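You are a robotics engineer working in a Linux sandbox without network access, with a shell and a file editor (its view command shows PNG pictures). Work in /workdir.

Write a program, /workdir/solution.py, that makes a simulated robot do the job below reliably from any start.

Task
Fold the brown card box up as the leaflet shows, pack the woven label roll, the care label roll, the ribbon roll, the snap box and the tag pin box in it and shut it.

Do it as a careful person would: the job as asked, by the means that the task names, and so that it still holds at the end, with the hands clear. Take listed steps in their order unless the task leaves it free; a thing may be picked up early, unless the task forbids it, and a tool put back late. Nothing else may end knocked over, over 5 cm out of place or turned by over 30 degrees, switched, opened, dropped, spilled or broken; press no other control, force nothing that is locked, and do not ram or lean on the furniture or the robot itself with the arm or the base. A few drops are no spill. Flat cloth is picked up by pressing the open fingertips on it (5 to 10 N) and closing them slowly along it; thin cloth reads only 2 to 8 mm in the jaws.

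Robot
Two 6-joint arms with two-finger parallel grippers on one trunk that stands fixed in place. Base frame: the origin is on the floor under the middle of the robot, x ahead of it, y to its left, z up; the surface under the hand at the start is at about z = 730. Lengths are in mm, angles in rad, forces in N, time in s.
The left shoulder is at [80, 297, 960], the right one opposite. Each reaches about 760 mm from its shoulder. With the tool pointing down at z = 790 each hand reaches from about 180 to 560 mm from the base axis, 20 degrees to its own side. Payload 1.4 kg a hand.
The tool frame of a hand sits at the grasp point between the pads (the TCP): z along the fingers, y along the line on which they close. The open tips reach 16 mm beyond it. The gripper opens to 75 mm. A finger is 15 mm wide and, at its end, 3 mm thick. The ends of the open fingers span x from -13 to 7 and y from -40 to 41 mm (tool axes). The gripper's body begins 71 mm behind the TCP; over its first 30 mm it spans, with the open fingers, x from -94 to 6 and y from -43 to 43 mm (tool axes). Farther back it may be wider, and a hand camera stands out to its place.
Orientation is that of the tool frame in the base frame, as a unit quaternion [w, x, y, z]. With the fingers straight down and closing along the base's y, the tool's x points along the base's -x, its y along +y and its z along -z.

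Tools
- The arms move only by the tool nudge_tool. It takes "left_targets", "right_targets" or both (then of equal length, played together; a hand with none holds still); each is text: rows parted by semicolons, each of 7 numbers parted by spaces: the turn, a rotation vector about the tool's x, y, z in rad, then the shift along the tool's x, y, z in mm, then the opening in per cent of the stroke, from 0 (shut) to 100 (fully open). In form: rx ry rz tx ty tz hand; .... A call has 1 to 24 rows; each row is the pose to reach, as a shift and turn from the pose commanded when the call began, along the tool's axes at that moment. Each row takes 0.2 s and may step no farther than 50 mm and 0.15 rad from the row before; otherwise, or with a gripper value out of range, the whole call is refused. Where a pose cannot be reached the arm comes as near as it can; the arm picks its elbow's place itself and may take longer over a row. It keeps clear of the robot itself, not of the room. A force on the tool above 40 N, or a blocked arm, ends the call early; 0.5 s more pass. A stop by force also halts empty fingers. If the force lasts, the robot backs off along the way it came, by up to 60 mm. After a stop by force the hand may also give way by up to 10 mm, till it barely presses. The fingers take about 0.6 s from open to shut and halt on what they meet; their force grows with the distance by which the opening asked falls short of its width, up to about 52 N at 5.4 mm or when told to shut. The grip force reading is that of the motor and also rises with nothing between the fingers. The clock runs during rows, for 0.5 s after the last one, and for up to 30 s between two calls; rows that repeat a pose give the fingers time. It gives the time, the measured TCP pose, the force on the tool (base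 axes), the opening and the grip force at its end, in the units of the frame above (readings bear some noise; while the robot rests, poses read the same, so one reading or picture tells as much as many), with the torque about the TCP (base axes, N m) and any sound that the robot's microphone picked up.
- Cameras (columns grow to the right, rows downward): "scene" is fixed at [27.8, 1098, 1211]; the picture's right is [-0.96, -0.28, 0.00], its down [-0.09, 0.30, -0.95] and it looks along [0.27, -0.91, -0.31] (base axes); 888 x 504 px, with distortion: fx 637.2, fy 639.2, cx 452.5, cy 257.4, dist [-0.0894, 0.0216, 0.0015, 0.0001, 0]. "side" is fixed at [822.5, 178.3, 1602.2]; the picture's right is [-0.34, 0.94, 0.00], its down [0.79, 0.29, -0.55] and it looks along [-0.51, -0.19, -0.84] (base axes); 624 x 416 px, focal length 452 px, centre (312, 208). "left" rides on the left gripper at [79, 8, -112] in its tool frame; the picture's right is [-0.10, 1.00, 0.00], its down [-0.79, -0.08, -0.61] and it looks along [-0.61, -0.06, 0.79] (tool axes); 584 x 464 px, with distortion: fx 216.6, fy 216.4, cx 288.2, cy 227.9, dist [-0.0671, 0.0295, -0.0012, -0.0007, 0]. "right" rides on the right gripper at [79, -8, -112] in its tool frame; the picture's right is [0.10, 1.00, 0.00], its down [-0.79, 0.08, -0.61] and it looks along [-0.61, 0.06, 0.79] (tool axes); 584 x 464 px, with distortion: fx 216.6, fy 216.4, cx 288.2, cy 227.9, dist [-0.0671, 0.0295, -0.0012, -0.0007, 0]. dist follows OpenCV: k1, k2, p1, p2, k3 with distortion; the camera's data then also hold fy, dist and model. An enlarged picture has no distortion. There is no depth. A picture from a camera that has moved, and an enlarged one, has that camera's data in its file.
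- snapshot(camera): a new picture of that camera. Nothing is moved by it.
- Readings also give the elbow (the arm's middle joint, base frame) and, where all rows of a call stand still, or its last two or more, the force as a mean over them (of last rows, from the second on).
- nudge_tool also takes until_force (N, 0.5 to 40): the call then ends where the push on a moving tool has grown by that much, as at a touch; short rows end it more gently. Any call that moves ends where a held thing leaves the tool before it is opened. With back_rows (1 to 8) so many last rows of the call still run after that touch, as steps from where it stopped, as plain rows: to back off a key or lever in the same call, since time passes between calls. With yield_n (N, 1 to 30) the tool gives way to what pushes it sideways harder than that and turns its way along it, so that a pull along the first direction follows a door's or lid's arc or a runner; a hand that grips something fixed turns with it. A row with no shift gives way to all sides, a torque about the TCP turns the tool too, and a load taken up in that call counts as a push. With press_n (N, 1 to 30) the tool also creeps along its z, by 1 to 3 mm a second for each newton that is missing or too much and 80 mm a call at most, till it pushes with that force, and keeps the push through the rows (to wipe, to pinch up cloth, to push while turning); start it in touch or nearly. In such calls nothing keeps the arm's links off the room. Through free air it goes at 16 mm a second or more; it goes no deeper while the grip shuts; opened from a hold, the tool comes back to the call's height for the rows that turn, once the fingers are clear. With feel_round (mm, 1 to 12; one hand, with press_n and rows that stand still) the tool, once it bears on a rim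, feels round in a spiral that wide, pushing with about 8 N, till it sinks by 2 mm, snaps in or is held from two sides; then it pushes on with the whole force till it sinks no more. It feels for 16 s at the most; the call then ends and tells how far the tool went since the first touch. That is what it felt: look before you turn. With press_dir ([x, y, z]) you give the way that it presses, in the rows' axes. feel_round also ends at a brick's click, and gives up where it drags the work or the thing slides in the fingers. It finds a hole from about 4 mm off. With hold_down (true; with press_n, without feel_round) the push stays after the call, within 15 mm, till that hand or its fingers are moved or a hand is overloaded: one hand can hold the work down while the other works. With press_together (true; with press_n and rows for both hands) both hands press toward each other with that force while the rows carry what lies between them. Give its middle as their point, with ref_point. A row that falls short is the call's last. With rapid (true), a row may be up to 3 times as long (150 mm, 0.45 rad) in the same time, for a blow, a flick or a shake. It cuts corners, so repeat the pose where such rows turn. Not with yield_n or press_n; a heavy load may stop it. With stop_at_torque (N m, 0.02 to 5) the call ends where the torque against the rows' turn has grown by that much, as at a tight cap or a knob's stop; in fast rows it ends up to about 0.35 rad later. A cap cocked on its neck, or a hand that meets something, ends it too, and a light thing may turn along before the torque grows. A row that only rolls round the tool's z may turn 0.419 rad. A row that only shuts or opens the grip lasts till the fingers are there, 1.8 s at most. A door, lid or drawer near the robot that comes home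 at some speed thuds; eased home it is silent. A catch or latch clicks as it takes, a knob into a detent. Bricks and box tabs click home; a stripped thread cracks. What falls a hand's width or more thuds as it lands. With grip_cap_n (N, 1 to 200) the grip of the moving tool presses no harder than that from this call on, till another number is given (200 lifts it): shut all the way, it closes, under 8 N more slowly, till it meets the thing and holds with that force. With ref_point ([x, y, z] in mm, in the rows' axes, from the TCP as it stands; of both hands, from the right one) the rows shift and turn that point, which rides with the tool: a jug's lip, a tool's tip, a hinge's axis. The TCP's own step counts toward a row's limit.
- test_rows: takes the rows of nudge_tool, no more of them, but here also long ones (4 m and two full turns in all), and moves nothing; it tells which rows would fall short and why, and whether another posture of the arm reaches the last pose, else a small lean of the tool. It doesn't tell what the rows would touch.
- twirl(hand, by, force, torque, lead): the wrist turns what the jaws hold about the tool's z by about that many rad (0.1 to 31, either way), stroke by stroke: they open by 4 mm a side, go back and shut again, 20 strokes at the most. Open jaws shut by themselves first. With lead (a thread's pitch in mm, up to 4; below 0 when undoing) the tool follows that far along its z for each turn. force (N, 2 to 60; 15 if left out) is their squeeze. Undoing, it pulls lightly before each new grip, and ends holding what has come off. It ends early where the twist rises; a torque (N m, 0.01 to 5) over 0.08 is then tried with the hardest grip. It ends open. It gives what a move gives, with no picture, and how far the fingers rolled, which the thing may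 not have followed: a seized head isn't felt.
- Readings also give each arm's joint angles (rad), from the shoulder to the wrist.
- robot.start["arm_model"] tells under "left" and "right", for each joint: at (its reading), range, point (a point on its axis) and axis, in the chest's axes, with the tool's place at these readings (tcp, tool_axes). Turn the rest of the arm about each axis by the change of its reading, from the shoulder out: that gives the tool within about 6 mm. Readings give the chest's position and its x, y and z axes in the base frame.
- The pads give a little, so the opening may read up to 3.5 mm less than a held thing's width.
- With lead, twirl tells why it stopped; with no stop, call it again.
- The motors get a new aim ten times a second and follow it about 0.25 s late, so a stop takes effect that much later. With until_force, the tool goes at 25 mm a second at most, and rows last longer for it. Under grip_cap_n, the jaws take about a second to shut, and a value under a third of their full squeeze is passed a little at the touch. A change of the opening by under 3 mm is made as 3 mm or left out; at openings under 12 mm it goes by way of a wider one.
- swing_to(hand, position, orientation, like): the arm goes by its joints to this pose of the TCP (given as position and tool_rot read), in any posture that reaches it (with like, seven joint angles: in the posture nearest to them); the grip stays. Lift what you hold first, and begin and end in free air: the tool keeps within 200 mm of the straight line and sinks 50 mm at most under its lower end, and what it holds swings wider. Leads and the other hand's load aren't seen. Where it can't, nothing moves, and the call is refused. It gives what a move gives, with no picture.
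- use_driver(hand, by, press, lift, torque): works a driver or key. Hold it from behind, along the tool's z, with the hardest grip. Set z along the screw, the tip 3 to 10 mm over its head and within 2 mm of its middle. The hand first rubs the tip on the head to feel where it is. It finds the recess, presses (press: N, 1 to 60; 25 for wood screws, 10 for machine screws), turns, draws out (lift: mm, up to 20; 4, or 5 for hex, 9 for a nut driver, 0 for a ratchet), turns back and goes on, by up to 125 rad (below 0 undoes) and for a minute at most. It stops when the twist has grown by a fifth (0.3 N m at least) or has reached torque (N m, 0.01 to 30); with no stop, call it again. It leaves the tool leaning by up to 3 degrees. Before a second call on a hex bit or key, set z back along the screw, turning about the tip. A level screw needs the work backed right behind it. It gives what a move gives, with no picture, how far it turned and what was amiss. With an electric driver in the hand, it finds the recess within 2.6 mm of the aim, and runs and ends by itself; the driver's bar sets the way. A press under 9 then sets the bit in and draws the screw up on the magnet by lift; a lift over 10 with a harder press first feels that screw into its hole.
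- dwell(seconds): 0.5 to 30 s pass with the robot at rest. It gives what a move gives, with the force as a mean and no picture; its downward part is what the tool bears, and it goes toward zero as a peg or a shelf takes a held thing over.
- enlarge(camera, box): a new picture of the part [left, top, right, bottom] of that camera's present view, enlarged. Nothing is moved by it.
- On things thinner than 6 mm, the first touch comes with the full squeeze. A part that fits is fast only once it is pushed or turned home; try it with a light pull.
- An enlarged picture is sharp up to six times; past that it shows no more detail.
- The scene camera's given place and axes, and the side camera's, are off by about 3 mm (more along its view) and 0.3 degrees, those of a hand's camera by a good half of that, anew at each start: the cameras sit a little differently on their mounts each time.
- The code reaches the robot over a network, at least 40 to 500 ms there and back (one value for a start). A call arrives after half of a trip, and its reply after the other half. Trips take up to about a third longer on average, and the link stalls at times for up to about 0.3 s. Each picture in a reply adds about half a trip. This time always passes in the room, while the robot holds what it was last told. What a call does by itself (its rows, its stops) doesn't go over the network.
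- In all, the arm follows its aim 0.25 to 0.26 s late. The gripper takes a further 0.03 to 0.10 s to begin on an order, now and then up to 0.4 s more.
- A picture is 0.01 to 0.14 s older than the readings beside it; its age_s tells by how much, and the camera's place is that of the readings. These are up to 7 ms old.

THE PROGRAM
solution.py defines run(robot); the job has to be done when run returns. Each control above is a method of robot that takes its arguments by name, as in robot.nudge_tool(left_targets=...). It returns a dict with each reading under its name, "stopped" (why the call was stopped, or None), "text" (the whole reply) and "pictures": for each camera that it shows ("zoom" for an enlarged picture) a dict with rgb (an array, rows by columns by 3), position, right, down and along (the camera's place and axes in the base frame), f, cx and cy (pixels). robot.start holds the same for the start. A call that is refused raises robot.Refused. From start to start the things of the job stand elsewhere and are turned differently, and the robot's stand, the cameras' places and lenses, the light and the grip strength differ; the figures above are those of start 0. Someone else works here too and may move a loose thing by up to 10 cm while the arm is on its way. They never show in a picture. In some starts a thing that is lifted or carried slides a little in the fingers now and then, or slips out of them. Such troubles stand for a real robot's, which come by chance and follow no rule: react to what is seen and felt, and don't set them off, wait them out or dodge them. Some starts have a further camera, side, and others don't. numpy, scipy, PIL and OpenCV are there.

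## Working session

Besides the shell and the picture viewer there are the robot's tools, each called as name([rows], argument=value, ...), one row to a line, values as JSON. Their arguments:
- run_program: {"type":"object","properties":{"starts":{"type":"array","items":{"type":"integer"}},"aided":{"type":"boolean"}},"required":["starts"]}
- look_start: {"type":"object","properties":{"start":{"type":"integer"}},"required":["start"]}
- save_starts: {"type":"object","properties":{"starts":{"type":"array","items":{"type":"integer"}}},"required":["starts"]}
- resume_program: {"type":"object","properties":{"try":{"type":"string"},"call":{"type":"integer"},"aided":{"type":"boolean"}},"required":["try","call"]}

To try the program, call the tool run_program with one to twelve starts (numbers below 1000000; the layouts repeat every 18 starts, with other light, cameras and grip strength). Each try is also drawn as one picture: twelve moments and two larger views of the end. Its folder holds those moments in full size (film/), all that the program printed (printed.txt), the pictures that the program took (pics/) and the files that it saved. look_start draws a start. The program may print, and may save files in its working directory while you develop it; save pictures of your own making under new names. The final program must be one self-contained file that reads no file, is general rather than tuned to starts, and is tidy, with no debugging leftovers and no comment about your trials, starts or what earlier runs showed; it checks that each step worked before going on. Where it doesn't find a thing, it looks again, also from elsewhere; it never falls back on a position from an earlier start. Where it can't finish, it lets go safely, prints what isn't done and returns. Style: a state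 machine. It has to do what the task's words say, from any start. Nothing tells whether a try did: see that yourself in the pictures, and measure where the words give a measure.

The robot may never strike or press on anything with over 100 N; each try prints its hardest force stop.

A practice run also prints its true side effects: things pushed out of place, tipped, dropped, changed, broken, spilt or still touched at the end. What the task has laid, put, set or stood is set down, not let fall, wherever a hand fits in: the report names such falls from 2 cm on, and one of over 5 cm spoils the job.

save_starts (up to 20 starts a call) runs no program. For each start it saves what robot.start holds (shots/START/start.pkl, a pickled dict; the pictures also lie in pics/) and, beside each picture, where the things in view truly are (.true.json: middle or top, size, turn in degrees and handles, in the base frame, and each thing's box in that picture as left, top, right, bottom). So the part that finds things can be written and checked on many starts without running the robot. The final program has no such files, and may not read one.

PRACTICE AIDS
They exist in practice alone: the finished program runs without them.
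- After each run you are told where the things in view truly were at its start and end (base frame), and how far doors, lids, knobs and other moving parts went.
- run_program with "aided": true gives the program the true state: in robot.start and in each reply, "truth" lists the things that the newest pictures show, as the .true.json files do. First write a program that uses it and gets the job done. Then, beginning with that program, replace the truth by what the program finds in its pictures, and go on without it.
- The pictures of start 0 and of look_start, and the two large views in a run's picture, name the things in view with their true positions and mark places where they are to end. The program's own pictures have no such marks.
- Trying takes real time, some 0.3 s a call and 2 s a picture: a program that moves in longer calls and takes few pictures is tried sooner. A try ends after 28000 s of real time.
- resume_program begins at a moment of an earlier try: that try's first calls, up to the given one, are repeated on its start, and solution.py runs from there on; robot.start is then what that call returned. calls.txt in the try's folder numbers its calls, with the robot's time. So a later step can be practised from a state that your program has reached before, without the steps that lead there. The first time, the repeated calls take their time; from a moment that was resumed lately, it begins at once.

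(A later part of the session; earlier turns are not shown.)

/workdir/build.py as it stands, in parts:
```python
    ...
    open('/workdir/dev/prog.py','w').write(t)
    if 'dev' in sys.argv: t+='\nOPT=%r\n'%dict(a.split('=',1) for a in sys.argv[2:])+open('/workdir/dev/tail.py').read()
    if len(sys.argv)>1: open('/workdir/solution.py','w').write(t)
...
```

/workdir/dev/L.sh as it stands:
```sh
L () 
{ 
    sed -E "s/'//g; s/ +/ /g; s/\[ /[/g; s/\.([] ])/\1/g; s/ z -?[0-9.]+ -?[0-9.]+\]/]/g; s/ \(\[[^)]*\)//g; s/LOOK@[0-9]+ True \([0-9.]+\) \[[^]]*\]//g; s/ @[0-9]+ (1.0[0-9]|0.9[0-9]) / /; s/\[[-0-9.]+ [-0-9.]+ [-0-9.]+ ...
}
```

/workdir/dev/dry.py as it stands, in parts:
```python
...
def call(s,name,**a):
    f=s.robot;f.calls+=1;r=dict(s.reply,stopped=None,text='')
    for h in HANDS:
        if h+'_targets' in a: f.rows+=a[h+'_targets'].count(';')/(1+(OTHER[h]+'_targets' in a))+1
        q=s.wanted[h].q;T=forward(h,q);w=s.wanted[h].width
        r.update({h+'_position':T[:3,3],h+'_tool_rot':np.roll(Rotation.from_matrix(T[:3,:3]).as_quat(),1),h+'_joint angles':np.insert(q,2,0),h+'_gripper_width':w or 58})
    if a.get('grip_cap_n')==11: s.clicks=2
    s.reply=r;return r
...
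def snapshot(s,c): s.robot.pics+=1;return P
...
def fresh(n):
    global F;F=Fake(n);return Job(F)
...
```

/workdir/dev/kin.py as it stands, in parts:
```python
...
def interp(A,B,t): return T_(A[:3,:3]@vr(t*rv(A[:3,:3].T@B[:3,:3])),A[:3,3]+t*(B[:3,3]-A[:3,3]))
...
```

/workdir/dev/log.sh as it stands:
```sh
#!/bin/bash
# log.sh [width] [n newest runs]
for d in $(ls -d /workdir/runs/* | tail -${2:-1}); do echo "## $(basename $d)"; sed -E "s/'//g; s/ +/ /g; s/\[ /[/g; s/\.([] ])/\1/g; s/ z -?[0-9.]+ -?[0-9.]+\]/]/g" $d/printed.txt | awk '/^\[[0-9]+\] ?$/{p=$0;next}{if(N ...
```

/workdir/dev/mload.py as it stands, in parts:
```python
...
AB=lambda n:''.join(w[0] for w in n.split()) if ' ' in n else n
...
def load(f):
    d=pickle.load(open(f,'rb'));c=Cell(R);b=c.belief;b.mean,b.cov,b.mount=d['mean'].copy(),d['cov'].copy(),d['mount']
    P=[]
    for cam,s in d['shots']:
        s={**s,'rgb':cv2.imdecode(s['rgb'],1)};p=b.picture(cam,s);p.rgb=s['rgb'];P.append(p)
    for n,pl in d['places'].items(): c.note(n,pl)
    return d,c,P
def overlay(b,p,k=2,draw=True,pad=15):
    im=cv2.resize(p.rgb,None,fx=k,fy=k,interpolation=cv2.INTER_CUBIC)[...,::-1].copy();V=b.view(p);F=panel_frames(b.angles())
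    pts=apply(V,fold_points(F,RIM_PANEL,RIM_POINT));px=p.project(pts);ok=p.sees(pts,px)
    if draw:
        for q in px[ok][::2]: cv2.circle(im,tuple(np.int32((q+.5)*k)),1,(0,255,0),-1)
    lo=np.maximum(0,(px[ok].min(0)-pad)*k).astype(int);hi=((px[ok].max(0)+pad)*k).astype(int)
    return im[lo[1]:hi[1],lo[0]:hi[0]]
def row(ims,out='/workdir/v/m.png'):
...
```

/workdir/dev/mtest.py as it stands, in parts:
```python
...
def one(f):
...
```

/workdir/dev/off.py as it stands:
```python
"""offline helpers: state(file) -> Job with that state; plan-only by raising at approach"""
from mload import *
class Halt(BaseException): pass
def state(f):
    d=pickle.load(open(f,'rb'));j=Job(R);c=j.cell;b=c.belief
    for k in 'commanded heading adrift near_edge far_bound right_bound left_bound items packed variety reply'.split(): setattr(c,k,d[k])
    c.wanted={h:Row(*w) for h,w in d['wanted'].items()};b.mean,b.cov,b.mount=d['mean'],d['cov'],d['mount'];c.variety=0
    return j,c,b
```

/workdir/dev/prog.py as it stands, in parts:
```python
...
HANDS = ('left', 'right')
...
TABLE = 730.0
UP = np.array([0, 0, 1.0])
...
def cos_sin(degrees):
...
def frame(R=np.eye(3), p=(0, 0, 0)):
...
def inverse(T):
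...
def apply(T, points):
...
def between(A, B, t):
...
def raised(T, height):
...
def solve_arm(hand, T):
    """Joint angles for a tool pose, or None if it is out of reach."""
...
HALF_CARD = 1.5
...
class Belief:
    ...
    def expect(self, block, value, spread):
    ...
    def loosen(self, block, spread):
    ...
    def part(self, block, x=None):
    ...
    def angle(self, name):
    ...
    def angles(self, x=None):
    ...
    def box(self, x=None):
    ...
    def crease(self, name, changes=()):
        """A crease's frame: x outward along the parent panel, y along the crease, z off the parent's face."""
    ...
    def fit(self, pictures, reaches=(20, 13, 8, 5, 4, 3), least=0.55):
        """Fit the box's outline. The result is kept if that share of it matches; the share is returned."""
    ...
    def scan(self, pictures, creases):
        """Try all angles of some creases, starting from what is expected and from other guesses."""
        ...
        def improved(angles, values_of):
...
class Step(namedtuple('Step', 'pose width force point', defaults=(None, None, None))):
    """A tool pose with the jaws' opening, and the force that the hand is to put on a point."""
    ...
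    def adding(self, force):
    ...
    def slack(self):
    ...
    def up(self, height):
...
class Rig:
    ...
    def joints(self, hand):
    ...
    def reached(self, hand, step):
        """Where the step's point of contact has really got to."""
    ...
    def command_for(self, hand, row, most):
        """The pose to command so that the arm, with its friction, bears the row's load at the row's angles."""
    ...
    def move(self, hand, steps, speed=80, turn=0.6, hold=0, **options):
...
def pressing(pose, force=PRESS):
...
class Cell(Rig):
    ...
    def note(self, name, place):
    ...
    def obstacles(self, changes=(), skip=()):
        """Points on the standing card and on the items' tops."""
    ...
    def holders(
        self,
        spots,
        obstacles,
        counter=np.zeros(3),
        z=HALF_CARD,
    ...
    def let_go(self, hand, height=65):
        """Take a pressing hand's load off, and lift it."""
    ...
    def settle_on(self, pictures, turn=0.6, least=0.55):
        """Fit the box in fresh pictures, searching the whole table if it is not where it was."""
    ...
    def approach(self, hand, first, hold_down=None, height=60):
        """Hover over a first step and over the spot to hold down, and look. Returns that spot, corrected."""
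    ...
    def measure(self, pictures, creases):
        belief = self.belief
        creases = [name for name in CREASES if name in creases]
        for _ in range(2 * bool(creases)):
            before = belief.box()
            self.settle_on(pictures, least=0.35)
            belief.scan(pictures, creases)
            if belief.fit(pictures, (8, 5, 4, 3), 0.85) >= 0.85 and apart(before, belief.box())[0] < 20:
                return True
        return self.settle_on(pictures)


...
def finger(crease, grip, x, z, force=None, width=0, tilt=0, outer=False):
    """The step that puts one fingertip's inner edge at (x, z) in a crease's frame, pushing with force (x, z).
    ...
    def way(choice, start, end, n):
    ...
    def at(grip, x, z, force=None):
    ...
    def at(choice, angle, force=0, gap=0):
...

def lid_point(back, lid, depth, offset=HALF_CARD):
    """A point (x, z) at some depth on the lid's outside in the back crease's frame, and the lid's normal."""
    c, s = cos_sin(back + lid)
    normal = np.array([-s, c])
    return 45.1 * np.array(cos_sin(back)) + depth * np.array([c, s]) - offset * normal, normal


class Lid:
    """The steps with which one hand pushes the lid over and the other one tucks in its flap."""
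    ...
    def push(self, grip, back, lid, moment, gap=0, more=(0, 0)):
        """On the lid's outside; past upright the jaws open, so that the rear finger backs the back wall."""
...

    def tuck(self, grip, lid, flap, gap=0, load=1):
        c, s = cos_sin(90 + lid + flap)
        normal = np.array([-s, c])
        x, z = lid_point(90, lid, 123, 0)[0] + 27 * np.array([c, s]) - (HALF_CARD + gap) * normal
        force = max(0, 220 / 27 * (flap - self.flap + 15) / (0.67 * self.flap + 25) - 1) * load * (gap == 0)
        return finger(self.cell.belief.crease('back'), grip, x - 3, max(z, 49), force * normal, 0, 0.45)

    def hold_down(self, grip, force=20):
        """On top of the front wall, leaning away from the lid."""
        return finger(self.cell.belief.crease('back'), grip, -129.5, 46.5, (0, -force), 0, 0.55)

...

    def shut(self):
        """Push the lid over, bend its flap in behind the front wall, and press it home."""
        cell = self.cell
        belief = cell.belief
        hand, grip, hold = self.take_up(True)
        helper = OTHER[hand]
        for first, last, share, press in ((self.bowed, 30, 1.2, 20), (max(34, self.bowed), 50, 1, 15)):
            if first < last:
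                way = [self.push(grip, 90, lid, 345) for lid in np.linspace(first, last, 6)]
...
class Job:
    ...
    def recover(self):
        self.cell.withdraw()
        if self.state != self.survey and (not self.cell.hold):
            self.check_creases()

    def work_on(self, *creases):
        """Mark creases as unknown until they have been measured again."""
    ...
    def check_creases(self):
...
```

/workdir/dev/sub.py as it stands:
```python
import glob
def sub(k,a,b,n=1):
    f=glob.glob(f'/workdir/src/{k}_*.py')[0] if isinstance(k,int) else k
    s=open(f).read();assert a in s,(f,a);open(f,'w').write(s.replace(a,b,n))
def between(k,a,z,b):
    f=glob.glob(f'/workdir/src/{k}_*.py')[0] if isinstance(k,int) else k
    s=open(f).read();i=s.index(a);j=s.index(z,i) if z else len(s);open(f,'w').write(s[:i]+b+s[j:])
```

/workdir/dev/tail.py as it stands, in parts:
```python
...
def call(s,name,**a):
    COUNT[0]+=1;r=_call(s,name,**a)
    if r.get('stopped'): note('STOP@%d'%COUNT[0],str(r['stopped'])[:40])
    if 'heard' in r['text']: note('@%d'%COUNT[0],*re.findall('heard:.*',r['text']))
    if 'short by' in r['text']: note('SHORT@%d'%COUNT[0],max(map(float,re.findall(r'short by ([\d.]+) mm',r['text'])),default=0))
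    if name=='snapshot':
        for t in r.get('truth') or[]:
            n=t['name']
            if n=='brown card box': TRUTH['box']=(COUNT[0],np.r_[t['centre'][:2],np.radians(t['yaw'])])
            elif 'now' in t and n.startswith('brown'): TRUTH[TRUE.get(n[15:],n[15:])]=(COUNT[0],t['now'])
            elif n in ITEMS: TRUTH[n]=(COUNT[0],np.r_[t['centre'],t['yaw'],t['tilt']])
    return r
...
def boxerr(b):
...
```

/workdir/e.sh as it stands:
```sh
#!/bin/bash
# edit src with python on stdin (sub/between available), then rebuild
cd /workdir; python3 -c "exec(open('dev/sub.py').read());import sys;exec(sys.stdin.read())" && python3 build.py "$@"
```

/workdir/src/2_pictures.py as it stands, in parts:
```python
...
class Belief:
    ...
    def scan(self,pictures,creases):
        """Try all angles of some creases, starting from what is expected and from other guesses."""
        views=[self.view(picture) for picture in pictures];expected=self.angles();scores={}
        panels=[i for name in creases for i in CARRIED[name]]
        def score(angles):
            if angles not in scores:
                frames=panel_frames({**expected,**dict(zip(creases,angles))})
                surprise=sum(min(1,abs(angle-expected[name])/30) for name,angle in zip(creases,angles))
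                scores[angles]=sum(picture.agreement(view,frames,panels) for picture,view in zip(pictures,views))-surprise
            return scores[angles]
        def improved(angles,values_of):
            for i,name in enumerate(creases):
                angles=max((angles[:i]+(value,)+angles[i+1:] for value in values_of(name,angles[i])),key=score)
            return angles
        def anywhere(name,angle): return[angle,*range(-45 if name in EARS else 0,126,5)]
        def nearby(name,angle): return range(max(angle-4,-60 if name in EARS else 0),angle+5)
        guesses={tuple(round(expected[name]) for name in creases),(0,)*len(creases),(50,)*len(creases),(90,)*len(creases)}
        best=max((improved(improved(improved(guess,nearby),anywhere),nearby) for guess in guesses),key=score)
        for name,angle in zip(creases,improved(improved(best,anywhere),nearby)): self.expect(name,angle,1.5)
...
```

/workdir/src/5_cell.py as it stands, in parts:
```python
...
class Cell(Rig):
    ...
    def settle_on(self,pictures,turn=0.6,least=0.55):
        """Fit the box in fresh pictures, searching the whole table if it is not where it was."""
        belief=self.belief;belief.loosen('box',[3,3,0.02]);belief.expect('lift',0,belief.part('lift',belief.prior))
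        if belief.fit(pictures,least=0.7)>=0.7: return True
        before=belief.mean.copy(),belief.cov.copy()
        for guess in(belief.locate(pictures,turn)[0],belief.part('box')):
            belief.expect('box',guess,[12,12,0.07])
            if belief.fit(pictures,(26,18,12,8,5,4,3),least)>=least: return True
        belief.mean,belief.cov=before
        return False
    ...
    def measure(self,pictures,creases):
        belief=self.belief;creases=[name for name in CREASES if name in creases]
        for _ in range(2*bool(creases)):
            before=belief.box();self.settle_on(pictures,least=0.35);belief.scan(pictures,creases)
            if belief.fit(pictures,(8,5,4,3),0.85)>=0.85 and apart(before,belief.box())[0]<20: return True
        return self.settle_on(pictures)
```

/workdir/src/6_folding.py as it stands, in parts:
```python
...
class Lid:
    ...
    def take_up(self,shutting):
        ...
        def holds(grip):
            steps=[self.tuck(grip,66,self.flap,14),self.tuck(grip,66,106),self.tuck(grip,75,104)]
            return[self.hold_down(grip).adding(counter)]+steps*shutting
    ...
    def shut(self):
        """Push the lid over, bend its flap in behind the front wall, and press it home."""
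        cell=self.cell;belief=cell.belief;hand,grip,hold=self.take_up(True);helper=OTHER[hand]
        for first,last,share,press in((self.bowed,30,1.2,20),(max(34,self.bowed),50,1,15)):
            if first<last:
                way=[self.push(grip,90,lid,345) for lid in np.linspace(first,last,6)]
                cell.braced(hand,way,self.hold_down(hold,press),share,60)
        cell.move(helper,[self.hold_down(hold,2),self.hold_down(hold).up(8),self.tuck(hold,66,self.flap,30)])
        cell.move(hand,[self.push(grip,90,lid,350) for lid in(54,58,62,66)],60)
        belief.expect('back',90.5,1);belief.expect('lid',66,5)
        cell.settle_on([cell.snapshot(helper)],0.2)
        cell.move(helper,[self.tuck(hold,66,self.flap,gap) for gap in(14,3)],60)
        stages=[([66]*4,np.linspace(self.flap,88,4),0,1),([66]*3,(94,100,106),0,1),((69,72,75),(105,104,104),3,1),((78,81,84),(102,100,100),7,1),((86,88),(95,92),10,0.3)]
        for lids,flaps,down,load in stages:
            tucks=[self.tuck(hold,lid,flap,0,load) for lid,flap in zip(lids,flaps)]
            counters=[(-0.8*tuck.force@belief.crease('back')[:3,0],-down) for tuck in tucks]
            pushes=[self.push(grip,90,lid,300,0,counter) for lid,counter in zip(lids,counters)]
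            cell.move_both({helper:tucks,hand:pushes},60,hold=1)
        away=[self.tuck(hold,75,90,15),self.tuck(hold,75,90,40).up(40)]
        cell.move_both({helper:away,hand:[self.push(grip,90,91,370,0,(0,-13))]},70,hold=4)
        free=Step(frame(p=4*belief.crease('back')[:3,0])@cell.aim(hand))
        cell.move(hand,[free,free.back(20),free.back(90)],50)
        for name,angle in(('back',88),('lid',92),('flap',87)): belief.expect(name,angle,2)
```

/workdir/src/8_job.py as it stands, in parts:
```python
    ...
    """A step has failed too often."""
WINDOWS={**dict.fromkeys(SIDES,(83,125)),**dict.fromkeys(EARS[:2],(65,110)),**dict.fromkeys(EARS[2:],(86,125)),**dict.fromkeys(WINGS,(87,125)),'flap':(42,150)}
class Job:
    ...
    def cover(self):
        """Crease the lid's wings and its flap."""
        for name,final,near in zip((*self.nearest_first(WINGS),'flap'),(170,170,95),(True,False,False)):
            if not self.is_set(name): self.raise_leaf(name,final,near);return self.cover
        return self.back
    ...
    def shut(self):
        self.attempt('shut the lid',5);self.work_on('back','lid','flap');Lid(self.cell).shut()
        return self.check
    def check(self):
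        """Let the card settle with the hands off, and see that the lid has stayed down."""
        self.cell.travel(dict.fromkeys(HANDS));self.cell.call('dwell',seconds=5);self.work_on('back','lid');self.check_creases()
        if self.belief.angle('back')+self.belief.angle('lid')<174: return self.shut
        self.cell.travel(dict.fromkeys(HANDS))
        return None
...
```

```bash
cd /workdir; ./e.sh dev calls=150 resume=/workdir/runs/066_start4/s0137.pkl trace=rs,rfe low=34 split=3 cam=side <<'EOF'
sub(6,"+50*tipping+0.3*(reach-lever),tipping))","+35*tipping+0.3*(reach-lever)))")
sub(6,"""tip=tip-gap*normal
        return Step(frame(R,tip-16*R[:,2]),0,force*normal,tip)""","""lift=np.interp(angle,[-5,25,70,120],[0,1,1,0])*UP
        tip=tip-gap*normal+5*lift
        return Step(frame(R,tip-16*R[:,2]),0,force*(normal+0.8*lift),tip)""")
sub(6,'"""Sweep an ear of a standing side inwards with shut fingers."""','"""Sweep an ear of a standing side inwards with shut fingers, lifting it so that it clears the floor."""')
sub(6,"[[at(choice,angle,1.8) for angle in angles] for angles in(np.linspace(first,100,12),np.linspace(110,final,4))]","[[at(choice,angle,2) for angle in angles] for angles in(np.linspace(first,100,14),np.linspace(110,final,4))]")
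EOF
```

```text
3134 lines; long: [1032, 1159, 2482]
```

resume_program(try="066_start4", call=137, aided=true)

```text
start 4: the program ran to its end; ended at 290 s after 40 calls; force stops 0; side effects: none; picture: runs/068_start4/film.png
truly, at the start (base frame, mm): brown card box middle [379.0, 28.0, 731.0], turned 177.0 degrees; woven label roll middle [491.0, -284.0, 739.0], turned 12.0 degrees; brown card box inside top [379.0, 26.0, 733.0], turned 177.0 degrees; care label roll middle [602.0, -163.0, 740.0], turned -83.0 degrees; ribbon roll middle [576.0, 24.0, 738.0], turned -171.0 degrees; snap box middle [693.0, 242.0, 740.0], turned 122.0 degrees; tag pin box middle [600.0, 123.0, 740.0], turned -125.0 degrees; brown card box wall top middle [384.0, 143.0, 731.0], turned to -0.0 degrees (shut 90.0, open 0.0); brown card box inner wall middle [386.0, 168.0, 731.0], turned to 0.0 degrees (shut 90.0, open 0.0); brown card box front wall middle [383.0, 117.0, 731.0], turned to -0.0 degrees (shut 90.0, open 0.0); brown card box right front ear middle [264.0, 125.0, 731.0], turned to -0.0 degrees (shut 90.0, open 0.0); brown card box left front ear middle [502.0, 114.0, 731.0], turned to -0.0 degrees (shut 90.0, open 0.0); brown card box right side middle [260.0, 33.0, 731.0], turned to 0.0 degrees (shut 90.0, open 0.0); brown card box left side middle [498.0, 22.0, 731.0], turned to 0.0 degrees (shut 90.0, open 0.0); brown card box back wall middle [375.0, -62.0, 731.0], turned to -0.0 degrees (shut 90.0, open 0.0); brown card box right back ear middle [256.0, -56.0, 731.0], turned to 0.0 degrees (shut 90.0, open 0.0)
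truly, at the end (base frame, mm): brown card box middle [386.0, 27.0, 732.0], turned -175.0 degrees; woven label roll middle [491.0, -284.0, 739.0], turned 12.0 degrees; brown card box inside top [386.0, 25.0, 733.0], turned -175.0 degrees; care label roll middle [602.0, -163.0, 740.0], turned -83.0 degrees; ribbon roll middle [572.0, 214.0, 738.0], turned -139.0 degrees; snap box middle [693.0, 242.0, 740.0], turned 122.0 degrees; tag pin box middle [600.0, 123.0, 740.0], turned -125.0 degrees; brown card box back wall middle [394.0, -62.0, 732.0], turned to -0.1 degrees (shut 90.0, open 0.0); brown card box inner wall middle [374.0, 167.0, 732.0], turned to 0.1 degrees (shut 90.0, open 0.0); brown card box wall top middle [376.0, 141.0, 732.0], turned to -0.1 degrees (shut 90.0, open 0.0); brown card box right back ear middle [278.0, -66.0, 752.0], turned to -40.8 degrees (shut 90.0, open 0.0); brown card box right front ear middle [310.0, 84.0, 757.0], turned to 89.4 degrees (shut 90.0, open 0.0); brown card box front wall middle [378.0, 115.0, 732.0], turned to 0.0 degrees (shut 90.0, open 0.0); brown card box lid middle [401.0, -146.0, 731.0], turned to 0.1 degrees (shut 90.0, open 0.0); brown card box left front ear middle [482.0, 126.0, 753.0], turned to -12.4 degrees (shut 90.0, open 0.0); brown card box left back ear middle [497.0, -52.0, 753.0], turned to -12.7 degrees (shut 90.0, open 0.0)
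truly, parts that move: brown card box wall top turns from 90 (shut) to 0 (open) degrees: -0 at the start, -0.1 to -0 on the way, -0.1 at the end; brown card box inner wall turns from 90 (shut) to 0 (open) degrees: 0 at the start, 0 to 0.1 on the way, 0.1 at the end; brown card box front wall turns from 90 (shut) to 0 (open) degrees: -0 at the start, -0 to -0 on the way, 0 at the end; brown card box right front ear turns from 90 (shut) to 0 (open) degrees: -0 at the start, -40.7 to 156.6 on the way, 89.4 at the end; brown card box left front ear turns from 90 (shut) to 0 (open) degrees: -0 at the start, -12.5 to -0 on the way, -12.4 at the end; brown card box right side turns from 90 (shut) to 0 (open) degrees: 0 at the start, 0 to 92.1 on the way, 83.4 at the end; brown card box left side turns from 90 (shut) to 0 (open) degrees: 0 at the start, 0 to 84.8 on the way, 84.8 at the end; brown card box back wall turns from 90 (shut) to 0 (open) degrees: -0 at the start, -0.1 to -0 on the way, -0.1 at the end
```

```bash
cd /workdir; dev/log.sh 120 1 | head -22
```

```text
## 068_start4
[137]> fold_ear right front ear 140 L s19 (R,0.8,22.2) R s25 ([450 -127 747],4) gap33
 141 rs=88 rfe=-40 | l 164,-72,13 want 161,-71,10 w0 F0,0,0
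 143 rs=83 rfe=-13 | l 146,-90,10 want 150,-87,11 w0 F-2,-1,0
 145 rs=84 rfe=16 | l 124,-98,9 want 141,-101,11 w0 F-2,-0,0
 147 rs=86 rfe=30 | l 102,-105,11 want 120,-112,12 w0 F-2,0,0
 149 rfe=37 | l 91,-108,14 want 106,-116,15 w0 F-2,1,1
 151 rfe=47 | l 80,-108,17 want 90,-116,16 w0 F-2,1,2
 153 rs=89 rfe=62 | l 64,-101,17 want 74,-109,16 w0 F-1,2,2
 156 rs=90 rfe=95 | l 49,-77,17 want 52,-86,15 w0 F-0,2,1
 158 rs=92 rfe=113 | l 47,-62,15 want 47,-72,14 w0 F0,2,1
 160 rs=92 rfe=110 | l 46,-65,15 want 47,-72,14 w0 F0,0,-0
 162 rs=91 rfe=127 | l 50,-58,10 want 48,-57,12 w0 F1,-1,-2
 164 rs=90 rfe=147 | l 59,-46,9 want 53,-42,12 w0 F2,-1,-2
 166 rs=86 rfe=156 | l 64,-41,8 want 57,-35,11 w0 F2,-1,-2
 168 rs=85 rfe=156 | l 63,-41,8 want 57,-35,11 w0 F1,-0,-1
 170 rs=85 rfe=155 | l 62,-40,8 want 57,-35,11 w0 F1,-0,-1
 @177 1.01 384,25,185 rs=84 rfe=89/89
[177]stopped at 177
```

```bash
cd /workdir; python3 build.py dev calls=800 resume=/workdir/runs/066_start4/s0455.pkl
```

```text
3134 lines; long: [1032, 1159, 2482]
```

resume_program(try="066_start4", call=455, aided=true)

```text
start 4: the program ran to its end; ended at 1357 s after 273 calls; force stops 0; side effects: none; picture: runs/069_start4/film.png
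truly, at the start (base frame, mm): brown card box middle [379.0, 28.0, 731.0], turned 177.0 degrees; woven label roll middle [491.0, -284.0, 739.0], turned 12.0 degrees; brown card box inside top [379.0, 26.0, 733.0], turned 177.0 degrees; care label roll middle [602.0, -163.0, 740.0], turned -83.0 degrees; ribbon roll middle [576.0, 24.0, 738.0], turned -171.0 degrees; snap box middle [693.0, 242.0, 740.0], turned 122.0 degrees; tag pin box middle [600.0, 123.0, 740.0], turned -125.0 degrees; brown card box wall top middle [384.0, 143.0, 731.0], turned to -0.0 degrees (shut 90.0, open 0.0); brown card box inner wall middle [386.0, 168.0, 731.0], turned to 0.0 degrees (shut 90.0, open 0.0); brown card box front wall middle [383.0, 117.0, 731.0], turned to -0.0 degrees (shut 90.0, open 0.0); brown card box right front ear middle [264.0, 125.0, 731.0], turned to -0.0 degrees (shut 90.0, open 0.0); brown card box left front ear middle [502.0, 114.0, 731.0], turned to -0.0 degrees (shut 90.0, open 0.0); brown card box right side middle [260.0, 33.0, 731.0], turned to 0.0 degrees (shut 90.0, open 0.0); brown card box left side middle [498.0, 22.0, 731.0], turned to 0.0 degrees (shut 90.0, open 0.0); brown card box back wall middle [375.0, -62.0, 731.0], turned to -0.0 degrees (shut 90.0, open 0.0); brown card box right back ear middle [256.0, -56.0, 731.0], turned to 0.0 degrees (shut 90.0, open 0.0)
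truly, at the end (base frame, mm): brown card box middle [383.0, 19.0, 731.0], turned -177.0 degrees; woven label roll middle [329.0, -10.0, 742.0], turned 47.0 degrees; brown card box inside top [383.0, 17.0, 733.0], turned -177.0 degrees; care label roll middle [379.0, -11.0, 743.0], turned -65.0 degrees; ribbon roll middle [435.0, -1.0, 741.0], turned -153.0 degrees; snap box middle [340.0, 45.0, 743.0], turned 2.0 degrees; tag pin box middle [416.0, 51.0, 743.0], turned -177.0 degrees; small square tray middle [370.0, 410.0, 741.0], turned -90.0 degrees; spare label bundle middle [335.0, 522.0, 742.0], turned -84.0 degrees; thread reel middle [415.0, 520.0, 757.0], turned 90.0 degrees; brown card box lid flap middle [386.0, -39.0, 902.0], turned to 22.6 degrees (shut 90.0, open 0.0); brown card box right lid wing middle [295.0, -50.0, 826.0], turned to 89.5 degrees (shut 90.0, open 0.0); brown card box lid middle [388.0, -62.0, 827.0], turned to 50.8 degrees (shut 90.0, open 0.0); brown card box wall top middle [380.0, 82.0, 777.0], turned to 87.1 degrees (shut 90.0, open 0.0); brown card box right front ear middle [312.0, 79.0, 754.0], turned to 89.6 degrees (shut 90.0, open 0.0); brown card box front wall middle [380.0, 86.0, 754.0], turned to 89.4 degrees (shut 90.0, open 0.0)
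truly, parts that move: brown card box wall top turns from 90 (shut) to 0 (open) degrees: -0 at the start, -0.2 to 98.3 on the way, 87.1 at the end; brown card box inner wall turns from 90 (shut) to 0 (open) degrees: 0 at the start, 0 to 110.3 on the way, 92 at the end; brown card box front wall turns from 90 (shut) to 0 (open) degrees: -0 at the start, -12 to 92.5 on the way, 89.4 at the end; brown card box right front ear turns from 90 (shut) to 0 (open) degrees: -0 at the start, -40.7 to 147.5 on the way, 89.6 at the end; brown card box left front ear turns from 90 (shut) to 0 (open) degrees: -0 at the start, -12.5 to 150 on the way, 89.6 at the end; brown card box right side turns from 90 (shut) to 0 (open) degrees: 0 at the start, 0 to 108.4 on the way, 89.6 at the end; brown card box left side turns from 90 (shut) to 0 (open) degrees: 0 at the start, 0 to 92 on the way, 89.3 at the end; brown card box back wall turns from 90 (shut) to 0 (open) degrees: -0 at the start, -0.6 to 90.6 on the way, 62.4 at the end
```

```bash
cd /workdir; . dev/L.sh; L runs/069_start4 200 | head -60
```

```text
[455]> prise flap R s24 (0,0,-1) (0.0 z-2 w75) (0.3 z-3 w74) (-0.2 z-3 w59) (-0.1 z-3 w51) = True
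[465]> bend flap 95 R s24 (55,-0.15,-1) L s12 gap31 STOP@469 stopped in row 11 (left hand): the arm w
cover: stopped: stopped in row 11 (left hand): the arm was blocked (hand on something outside); the commanded pose is now the measured one
> withdraw  383,22,183 flap=9/6
[478]> prise flap R s25 (25,0.15,-1) (0.3 z-2 w74) (0.5 z-3 w74) (0.2 z-3 w59) (0.8 z-3 w49) = True
[488]> bend flap 95 R s25 (55,0,-1) L s11 gap27  381,21,184 flap=48/49
[502]> lift_back R s25 (right wing,-15,-1) L s25 gap26  381,22,184 back=18 lid=0/-0 rw=91/90
[514]> lid False R s25 (0,0,-1) L s25 (-40,0,-1) gap112  381,20,184 back=42 lid=1/1
[527]hold woven label roll slot (right,0,0) s13
> pick_up (woven label roll,right,0,0) MISS@532 wlr
pack: the woven label roll has moved
> withdraw  @538 0.78 382,18,185 
[538]hold woven label roll slot (right,0,0.262) s13
> pick_up (woven label roll,right,0,0.262)
> set_down  None way n29 zmax90 s11 to [328 -10 733] wlr [56 24]  @561 0.79 381,18,185 
[561]hold care label roll slot (right,24,0.262) s14
> pick_up (care label roll,right,24,0.262)
> set_down  None way n16 zmax90 s6 to [384 -8 733] clr [-0 26]  @584 0.78 382,19,185 clr [5 30]
[584]hold ribbon roll slot (left,31,5.5) s10
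> pick_up (ribbon roll,left,31,5.5)
> set_down  None way n13 zmax61 s25 to [440 -0 733] LOOK@597 True (0.565,0,0.565) [-3.6 -3.7 -1 ] rr [-56 24]  @606 0.80 382,18,185 rr [-50 22]
[606]hold snap box slot (left,42,4.71) s-11
hold snap box spot (left,47,4.71) s7
> pick_up (snap box,left,47,4.71)
> set_down  way n8 zmax32 s21 to [555 199 730]
[622]hold snap box slot (left,16,4.71) s14
> pick_up (snap box,left,16,4.71)
> set_down  None way n14 zmax62 s25 to [342 42 733] sb [38 -27]  @644 0.80 383,19,185 MISS@644 wlr wlr [54 27] sb [41 -30]
[644]hold tag pin box slot (left,24,4.71) s12
> pick_up (tag pin box,left,24,4.71)
> set_down  None way n10 zmax62 s18 to [418 49 733] tpb [-38 -27]  @666 0.81 383,19,185 MISS@666 wlr tpb [-34 -33]
[666]> lid True R s25 (0,0.3,-1) L s-3 (40,0,-1) gap76 [685] @691 0.62 382,-3,183  back=95 lid=0/51 flap=87/23
[691]> lid True R s25 (0,0.3,-1) L s16 (20,0,-1) gap80 LOOK@695 False (0.387,0.208,0.387) 
shut: the box does not look as expected
> withdraw  @701 0.67 382,-2,182  back=95 lid=2/51 flap=82/23
[701]> lid True R s15 (0,0,-1) L s13 (40,0,-1) gap84 LOOK@705 False (0.501,0.463,0.468) 
shut: the box does not look as expected
> withdraw  @711 0.68 381,-2,182  back=94 lid=3/51 flap=79/23
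[711]> lid True R s25 (0,0.3,-1) L s9 (0,0,-1) gap77 LOOK@715 False (0.418,0.428,0.424) 
shut: the box does not look as expected
> withdraw  381,12,182  back=58 lid=44/51 flap=20/23
[721]> lid True
shut: the hands cannot get there together
> withdraw  380,15,182 back=57 lid=45/51 flap=20/23
[726]Not done: could not shut the lid (state shut) The box is not shut Still to pack: nothing.
```

```bash
cd /workdir; python3 - <<'EOF'
import sys;sys.path.insert(0,'/workdir/dev')
from mload import *
d,c,P=load('runs/069_start4/m0666.pkl');c.measure(P,());print({AB(k):round(v) for k,v in c.belief.angles().items()},{AB(k):np.round(v,0) for k,v in d['truth'].items() if np.ndim(v)==0});row([overlay(c.belief,p,1.5) for p in P])
EOF
```

```text
{'rs': 90, 'ls': 90, 'rfe': 90, 'lfe': 90, 'rbe': 93, 'lbe': 92, 'front': 89, 'top': 86, 'inner': 93, 'back': 41, 'lid': 3, 'rw': 91, 'lw': 99, 'flap': 48} {'flap': np.float64(48.0), 'lid': np.float64(-0.0), 'lw': np.float64(97.0), 'rw': np.float64(90.0), 'back': np.float64(38.0), 'top': np.float64(87.0), 'inner': np.float64(92.0), 'front': np.float64(89.0), 'lfe': np.float64(90.0)}
```

View /workdir/v/m.png

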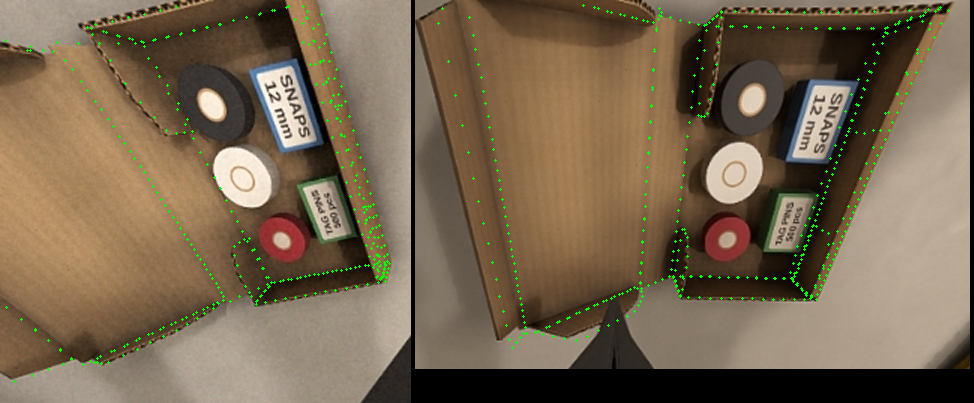

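```bash
cd /workdir; ./e.sh dev calls=670 resume=/workdir/runs/069_start4/s0666.pkl trace=back,lid,flap low=220 hands=2 cam=scene <<'EOF'
sub(5,"belief.expect('lift',0,belief.part('lift',belief.prior))\n","belief.expect('lift',0,belief.part('lift',belief.prior))\n        for name in('back','lid'): belief.loosen(name,1.5*(belief.angle('back')>10))\n")
sub(2,"        best=max((improved(","""        if 'back' in creases:
            mixes=[{**expected,'back':back,'lid':lid} for back,lid in product(range(10,91,8),range(0,91,8))]
            guesses.update(sorted((tuple(round(mix[name]) for name in creases) for mix in mixes),key=score)[-3:])
        best=max((improved(""")
sub('dev/tail.py',"    if r.get('stopped'): note(","""    if 'blocked' in str(r.get('stopped')):
        h='left' if 'left' in r['stopped'] else 'right';note('BLOCK',(100*(solve_arm(h,s.command_for(h,s.wanted[h],.175))-s.joints(h))).round(),(100*(s.wanted[h].q-s.joints(h))).round())
    if r.get('stopped'): note(""")
EOF
export OMP_NUM_THREADS=1; python3 dev/mtest.py '069*' 4
```

```text
3146 lines; long: [1040, 1167, 2492]
069_start4/m0701 True lid 0>41/51 flap 87>29/23
069_start4/m0711 True lid 2>30/51 flap 82>59/23
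069_start4/m0721 True lid 3>31/51 flap 79>27/23
{'flap': 'n6 med3.5 mad3.1', 'lid': 'n7 med-2.8 mad3.4'} time 6.6 max 13.5
```

resume_program(try="069_start4", call=666, aided=true)

```text
start 4: the program ran to its end; ended at 1271 s after 35 calls; force stops 0; side effects: none; picture: runs/070_start4/film.png
truly, at the start (base frame, mm): brown card box middle [379.0, 28.0, 731.0], turned 177.0 degrees; woven label roll middle [491.0, -284.0, 739.0], turned 12.0 degrees; brown card box inside top [379.0, 26.0, 733.0], turned 177.0 degrees; care label roll middle [602.0, -163.0, 740.0], turned -83.0 degrees; ribbon roll middle [576.0, 24.0, 738.0], turned -171.0 degrees; snap box middle [693.0, 242.0, 740.0], turned 122.0 degrees; tag pin box middle [600.0, 123.0, 740.0], turned -125.0 degrees; brown card box wall top middle [384.0, 143.0, 731.0], turned to -0.0 degrees (shut 90.0, open 0.0); brown card box inner wall middle [386.0, 168.0, 731.0], turned to 0.0 degrees (shut 90.0, open 0.0); brown card box front wall middle [383.0, 117.0, 731.0], turned to -0.0 degrees (shut 90.0, open 0.0); brown card box right front ear middle [264.0, 125.0, 731.0], turned to -0.0 degrees (shut 90.0, open 0.0); brown card box left front ear middle [502.0, 114.0, 731.0], turned to -0.0 degrees (shut 90.0, open 0.0); brown card box right side middle [260.0, 33.0, 731.0], turned to 0.0 degrees (shut 90.0, open 0.0); brown card box left side middle [498.0, 22.0, 731.0], turned to 0.0 degrees (shut 90.0, open 0.0); brown card box back wall middle [375.0, -62.0, 731.0], turned to -0.0 degrees (shut 90.0, open 0.0); brown card box right back ear middle [256.0, -56.0, 731.0], turned to 0.0 degrees (shut 90.0, open 0.0)
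truly, at the end (base frame, mm): brown card box middle [386.0, 24.0, 731.0], turned -175.0 degrees; woven label roll middle [333.0, -7.0, 742.0], turned 50.0 degrees; brown card box inside top [386.0, 22.0, 733.0], turned -175.0 degrees; care label roll middle [383.0, -6.0, 743.0], turned -63.0 degrees; ribbon roll middle [438.0, 5.0, 741.0], turned -151.0 degrees; snap box middle [342.0, 50.0, 743.0], turned 5.0 degrees; tag pin box middle [416.0, 64.0, 753.0], turned -175.0 degrees; brown card box wall top middle [380.0, 87.0, 777.0], turned to 87.1 degrees (shut 90.0, open 0.0); brown card box back wall middle [392.0, -44.0, 754.0], turned to 86.9 degrees (shut 90.0, open 0.0); brown card box lid flap middle [381.0, 79.0, 767.0], turned to 89.4 degrees (shut 90.0, open 0.0); brown card box lid middle [387.0, 16.0, 781.0], turned to 89.2 degrees (shut 90.0, open 0.0); brown card box front wall middle [380.0, 91.0, 754.0], turned to 89.3 degrees (shut 90.0, open 0.0); brown card box inner wall middle [381.0, 83.0, 755.0], turned to 92.0 degrees (shut 90.0, open 0.0); brown card box right back ear middle [320.0, -46.0, 754.0], turned to 89.3 degrees (shut 90.0, open 0.0); brown card box left back ear middle [462.0, -33.0, 754.0], turned to 89.3 degrees (shut 90.0, open 0.0); brown card box right lid wing middle [294.0, 12.0, 764.0], turned to 89.5 degrees (shut 90.0, open 0.0)
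truly, parts that move: brown card box wall top turns from 90 (shut) to 0 (open) degrees: -0 at the start, -0 to 87.1 on the way, 87.1 at the end; brown card box inner wall turns from 90 (shut) to 0 (open) degrees: 0 at the start, 0 to 92 on the way, 92 at the end; brown card box front wall turns from 90 (shut) to 0 (open) degrees: -0 at the start, -0 to 90.6 on the way, 89.3 at the end; brown card box right front ear turns from 90 (shut) to 0 (open) degrees: -0 at the start, -0 to 90 on the way, 90 at the end; brown card box left front ear turns from 90 (shut) to 0 (open) degrees: -0 at the start, -0 to 90.1 on the way, 89.6 at the end; brown card box right side turns from 90 (shut) to 0 (open) degrees: 0 at the start, 0 to 89.7 on the way, 89.7 at the end; brown card box left side turns from 90 (shut) to 0 (open) degrees: 0 at the start, 0 to 89.4 on the way, 89.3 at the end; brown card box back wall turns from 90 (shut) to 0 (open) degrees: -0 at the start, -0.2 to 90.6 on the way, 86.9 at the end
```

```bash
cd /workdir; dev/log.sh 150 1 | head -24; ls runs/070*/pics/*scene.png | sed 's/.*\///;s/_scene.png//' | tail -16 | tr '\n' ' '
```

```text
## 070_start4
[666]> lid True R s25 (0,0.3,-1) L s-3 (40,0,-1) gap76
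 667 lid=-0 flap=48 | r 0,216,157 want 0,215,157 w0 F0,0,0 | l -41,-65,102 want -40,-63,102 w1 F0,0,0
 669 lid=-0 flap=48 | l -41,-64,102 want -40,-63,102 w1 F0,0,0 | r -1,216,157 want 0,215,157 w0 F0,0,0
 673 lid=0 flap=49 | r 0,195,86 want 0,194,87 w0 F0,0,0 | l -37,-67,45 want -40,-63,46 w0 F0,0,-20
 675 lid=16 flap=49 | r -1,43,142 want -0,53,138 w12 F0,-3,-1 | l -35,-64,45 want -40,-63,46 w0 F-0,5,-20
 677 back=91 lid=31 flap=48 | r -0,53,101 want -3,57,103 w56 F0,-3,-3 | l -35,-64,45 want -40,-63,46 w0 F-0,3,-20
 679 back=91 lid=50 flap=48 | r 1,51,69 want -5,50,75 w75 F0,-2,-5 | l -36,-64,46 want -40,-63,46 w0 F-0,2,-15
 681 back=91 lid=50 flap=48 | l -45,-87,116 want -40,-86,113 w1 F0,0,0
 683 back=91 lid=68 flap=48 | r 1,42,53 want -5,39,59 w75 F-0,-1,-5
 686 back=91 lid=68 flap=48 | l -39,-76,89 want -40,-75,88 w1 F0,0,0
 688 back=90 lid=71 flap=76 | l -41,-57,69 want -40,-62,72 w0 F-0,6,-3 | r 0,35,53 want -5,39,59 w75 F0,-6,-5
 690 back=90 lid=71 flap=116 | l -42,-44,66 want -40,-54,69 w0 F-0,9,-1 | r 0,34,53 want -5,39,59 w75 F0,-9,-5
 692 back=90 lid=77 flap=117 | l -42,-45,53 want -40,-57,50 w0 F0,9,-0 | r 1,34,45 want -5,35,49 w75 F0,-8,-8
 694 back=90 lid=80 flap=116 | l -43,-46,48 want -40,-58,49 w0 F-0,9,1 | r 1,34,41 want -5,33,38 w75 F0,-7,-11
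 696 back=89 lid=86 flap=110 | l -45,-52,46 want -40,-61,49 w0 F0,2,-0 | r 1,36,33 want -5,32,33 w75 F-0,-2,-14
 698 back=89 lid=85 flap=110 | l -41,-100,103 want -40,-102,102 w1 F0,0,0 | r 0,33,32 want -5,32,30 w75 F0,0,-18
 700 back=87 lid=89 flap=89 | r 15,78,105 want 18,80,105 w75 F0,0,0
[701]stopped at 701
734 736 740 742 744 746 748 750 753 755 757 759 761 763 765 767 
```

```bash
cd /workdir; ./e.sh dev calls=900 resume=/workdir/runs/066_start4/s0455.pkl extra=x_lid.py <<'EOF'
between(5,"        for _ in range(2*bool(creases)):","        return self.settle_on(pictures)","""        mean,cov=belief.mean.copy(),belief.cov.copy()
        for _ in range(2*bool(creases)):
            self.settle_on(pictures,least=0.35);belief.scan(pictures,creases)
            found=belief.mean;belief.mean,belief.cov=mean.copy(),cov.copy()
            for block in('box',*creases): belief.expect(block,belief.part(block,found),[5,5,0.03] if block=='box' else 1.5)
            if belief.fit(pictures,(13,8,5,4,3),0.85)>=0.85: return True
""")
between(6,"    def tuck(self","    def hold_down(","""    def tuck(self,grip,lid,flap,gap=0):
        c,s=cos_sin(90+lid+flap);normal=np.array([-s,c])
        x,z=lid_point(90,lid,123,0)[0]+24*np.array([c,s])-(HALF_CARD+gap)*normal
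        force=7*np.clip((flap-self.flap+8)/(0.67*self.flap+18),0,1)*(gap==0)
        return finger(self.cell.belief.crease('back'),grip,x-3,max(z,49),force*normal,0,0.45)
""")
between(6,"        cell.move(hand,[self.push(grip,90,lid,350) for lid in(54,58,62,66)],60)","        free=Step(","""        inward=belief.crease('back')[:3,0];ways={hand:-UP,helper:inward};extra=dict.fromkeys(HANDS,0)
        def steer(lids,flaps,tries):
            \"\"\"Both hands go on together, and each makes up for its lag.\"\"\"
            for attempt in range(tries):
                steps={hand:[self.push(grip,90,lid,320).adding(-extra[hand]*UP) for lid in lids]}
                if flaps:
                    steps[helper]=[self.tuck(hold,*angles).adding(extra[helper]*inward) for angles in zip(lids,flaps)]
                    steps[hand]=[push.adding(-0.8*(tuck.force@inward)*inward) for push,tuck in zip(*steps.values())]
                cell.move_both({side:way[-1:] if attempt else way for side,way in steps.items()},50,hold=1)
                lags={side:(way[-1].point-cell.reached(side,way[-1]))@ways[side] for side,way in steps.items()}
                if max(map(abs,lags.values()))<2.5: break
                for side,lag in lags.items(): extra[side]=np.clip(extra[side]+np.clip(0.3*lag,-2.5,2.5),-5,6)
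        steer((54,58,62,66),None,3)
        belief.expect('back',90.5,1);belief.expect('lid',66,4)
        cell.settle_on([cell.snapshot(helper)],0.2)
        cell.move(helper,[self.tuck(hold,66,self.flap,gap) for gap in(14,3)],60)
        steer([66]*4,[*np.linspace(self.flap,94,4)],2);steer((67,68),(100,105),3);steer((71,74,77,79),(106,106,105,103),2)
        away=[self.tuck(hold,79,95,8),self.tuck(hold,75,90,20),self.tuck(hold,75,90,40).up(40)]
        pushes=[self.push(grip,90,lid,340,0,(0,-down)) for lid,down in((80,4),(84,8),(91,14))]
        cell.move_both({helper:away,hand:pushes},50,hold=5)
""")
sub(6,"self.tuck(grip,66,106),self.tuck(grip,75,104)]","self.tuck(grip,68,105),self.tuck(grip,77,105)]")
sub(6,"def lid_point(",'''def press_lid(cell):
    """Press a lid home whose flap and wings are inside."""
    belief=cell.belief;height=apply(belief.crease('flap'),[-20,0,-HALF_CARD])[2]-TABLE-HALF_CARD
    plan=cell.best(cell.holders(product((-20,0,20),(-40,)),cell.obstacles(),z=height));hand=plan.hand
    over=pressing(plan.choice[0]);cell.approach(hand,over,height=50);home=pressing(raised(over.pose,46.6-height),18)
    cell.move(hand,[over.up(3),home.slack(),home],40,hold=4);cell.let_go(hand)
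    for name,angle in(('back',88),('lid',92),('flap',87)): belief.expect(name,angle,2)
def lid_point(''')
sub(8,"(170,170,95)","(170,170,125)")
sub(8,"'flap':(42,150)}","'flap':(50,150)}")
sub(8,"self.attempt('shut the lid',5);self.work_on('back','lid','flap');Lid(self.cell).shut()\n","""self.attempt('shut the lid',6);self.work_on('back','lid','flap')
        if self.gape()<17 and self.belief.angle('flap')>75: press_lid(self.cell)
        else: Lid(self.cell).shut()
""")
sub(8,"    def shut(self):","    def gape(self): return 180-self.belief.angle('back')-self.belief.angle('lid')\n    def shut(self):")
sub(8,"self.work_on('back','lid');self.check_creases()\n        if self.belief.angle('back')+self.belief.angle('lid')<174: return self.shut","self.check_creases()\n        if self.gape()>(3 if self.tries['shut the lid']<3 else 6) or self.belief.angle('flap')<75: return self.shut")
EOF
cat > dev/x_lid.py <<'EOF'
_shut=Lid.shut
def shut(s):
    c=s.cell;mb=c.move_both
    def move_both(steps,*a,**k):
        mb(steps,*a,**k)
        if 'hold' in k and a[0]==50:
            c.call('snapshot',camera='scene');t=fresh();Bi=inverse(c.belief.box())
            note('\n  ','%.0f/%.0f/%.0f'%tuple(t.get(k,-1) for k in('back','lid','flap')),'bel%.0f'%c.belief.angle('lid'),*['%s lag%s F%s'%(h[0],(Bi[:3,:3]@(w[-1].point-c.reached(h,w[-1])))[1:].round(),(Bi[:3,:3]@w[-1].force)[1:].round()) for h,w in steps.items() if w[-1].force is not None and w[-1].point is not None],boxerr(c.belief))
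    c.move_both=move_both
    try: _shut(s)
    finally: del c.move_both
Lid.shut=shut
EOF
python3 dev/dry.py 4 | grep -E "flap|lid|==" | cut -c1-200
```

```text
3190 lines; long: [1040, 1167, 2531]
> slide_box [409.3  25.    3.2] L s25 ((0,-140),left,0,0,9) R s25 ((0,200),right,0,0,9) gap185
> slide_box [380.   25.    3.2] L s25 ((0,-140),left,0,0,9) R s25 ((0,200),right,0,0,9) gap187
> slide_box [409.3  25.    3.2] L s25 ((0,-20),left,0,0,6) R s25 ((0,200),right,0,0,12) gap46
> slide_box [380.   25.    3.2] L s25 ((0,-20),left,0,0,6) R s25 ((0,200),right,0,0,12) gap46
> prise flap R s25 (0,0,-1) = True
> bend flap 125 R s25 (25,0,-1) L s13 ([336 -99 746 z -0.1 -0.6],29.3) gap29
> lid False R s25 (0,0,-1) L s25 (0,0,-1) gap117
> lid True R s25 (0,0.3,-1) L s0 (40,0,-1) gap89
== 4: calls 401 rows 2607 pics 111 cpu 32 edge 259
```

resume_program(try="066_start4", call=455, aided=true)

```text
start 4: the program ran to its end; ended at 1326 s after 267 calls; force stops 0; side effects: none; picture: runs/071_start4/film.png
truly, at the start (base frame, mm): brown card box middle [379.0, 28.0, 731.0], turned 177.0 degrees; woven label roll middle [491.0, -284.0, 739.0], turned 12.0 degrees; brown card box inside top [379.0, 26.0, 733.0], turned 177.0 degrees; care label roll middle [602.0, -163.0, 740.0], turned -83.0 degrees; ribbon roll middle [576.0, 24.0, 738.0], turned -171.0 degrees; snap box middle [693.0, 242.0, 740.0], turned 122.0 degrees; tag pin box middle [600.0, 123.0, 740.0], turned -125.0 degrees; brown card box wall top middle [384.0, 143.0, 731.0], turned to -0.0 degrees (shut 90.0, open 0.0); brown card box inner wall middle [386.0, 168.0, 731.0], turned to 0.0 degrees (shut 90.0, open 0.0); brown card box front wall middle [383.0, 117.0, 731.0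], turned to -0.0 degrees (shut 90.0, open 0.0); brown card box right front ear middle [264.0, 125.0, 731.0], turned to -0.0 degrees (shut 90.0, open 0.0); brown card box left front ear middle [502.0, 114.0, 731.0], turned to -0.0 degrees (shut 90.0, open 0.0); brown card box right side middle [260.0, 33.0, 731.0], turned to 0.0 degrees (shut 90.0, open 0.0); brown card box left side middle [498.0, 22.0, 731.0], turned to 0.0 degrees (shut 90.0, open 0.0); brown card box back wall middle [375.0, -62.0, 731.0], turned to -0.0 degrees (shut 90.0, open 0.0); brown card box right back ear middle [256.0, -56.0, 731.0], turned to 0.0 degrees (shut 90.0, open 0.0)
truly, at the end (base frame, mm): brown card box middle [417.0, -53.0, 731.0], turned 177.0 degrees; woven label roll middle [411.0, -83.0, 742.0], turned 72.0 degrees; brown card box inside top [417.0, -54.0, 733.0], turned 177.0 degrees; care label roll middle [471.0, -80.0, 743.0], turned -132.0 degrees; ribbon roll middle [358.0, -73.0, 741.0], turned -98.0 degrees; snap box middle [382.0, -23.0, 743.0], turned -5.0 degrees; tag pin box middle [454.0, -27.0, 743.0], turned 177.0 degrees; small square tray middle [370.0, 410.0, 741.0], turned -90.0 degrees; spare label bundle middle [335.0, 522.0, 742.0], turned -84.0 degrees; thread reel middle [415.0, 520.0, 757.0], turned 90.0 degrees; brown card box right back ear middle [343.0, -112.0, 754.0], turned to 89.5 degrees (shut 90.0, open 0.0); brown card box back wall middle [414.0, -120.0, 754.0], turned to 87.4 degrees (shut 90.0, open 0.0); brown card box right lid wing middle [325.0, -53.0, 756.0], turned to 90.1 degrees (shut 90.0, open 0.0); brown card box right side middle [321.0, -48.0, 754.0], turned to 89.8 degrees (shut 90.0, open 0.0); brown card box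 lid middle [417.0, -60.0, 773.0], turned to 95.6 degrees (shut 90.0, open 0.0); brown card box left back ear middle [485.0, -120.0, 754.0], turned to 89.4 degrees (shut 90.0, open 0.0)
truly, parts that move: brown card box wall top turns from 90 (shut) to 0 (open) degrees: -0 at the start, -0 to 87.1 on the way, 87 at the end; brown card box inner wall turns from 90 (shut) to 0 (open) degrees: 0 at the start, 0 to 92.1 on the way, 92.1 at the end; brown card box front wall turns from 90 (shut) to 0 (open) degrees: -0 at the start, -0 to 90.6 on the way, 89.4 at the end; brown card box right front ear turns from 90 (shut) to 0 (open) degrees: -0 at the start, -0 to 90.1 on the way, 89.6 at the end; brown card box left front ear turns from 90 (shut) to 0 (open) degrees: -0 at the start, -0 to 89.6 on the way, 89.6 at the end; brown card box right side turns from 90 (shut) to 0 (open) degrees: 0 at the start, 0 to 89.8 on the way, 89.8 at the end; brown card box left side turns from 90 (shut) to 0 (open) degrees: 0 at the start, 0 to 89.4 on the way, 89.3 at the end; brown card box back wall turns from 90 (shut) to 0 (open) degrees: -0 at the start, -0.2 to 90.6 on the way, 87.4 at the end
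```

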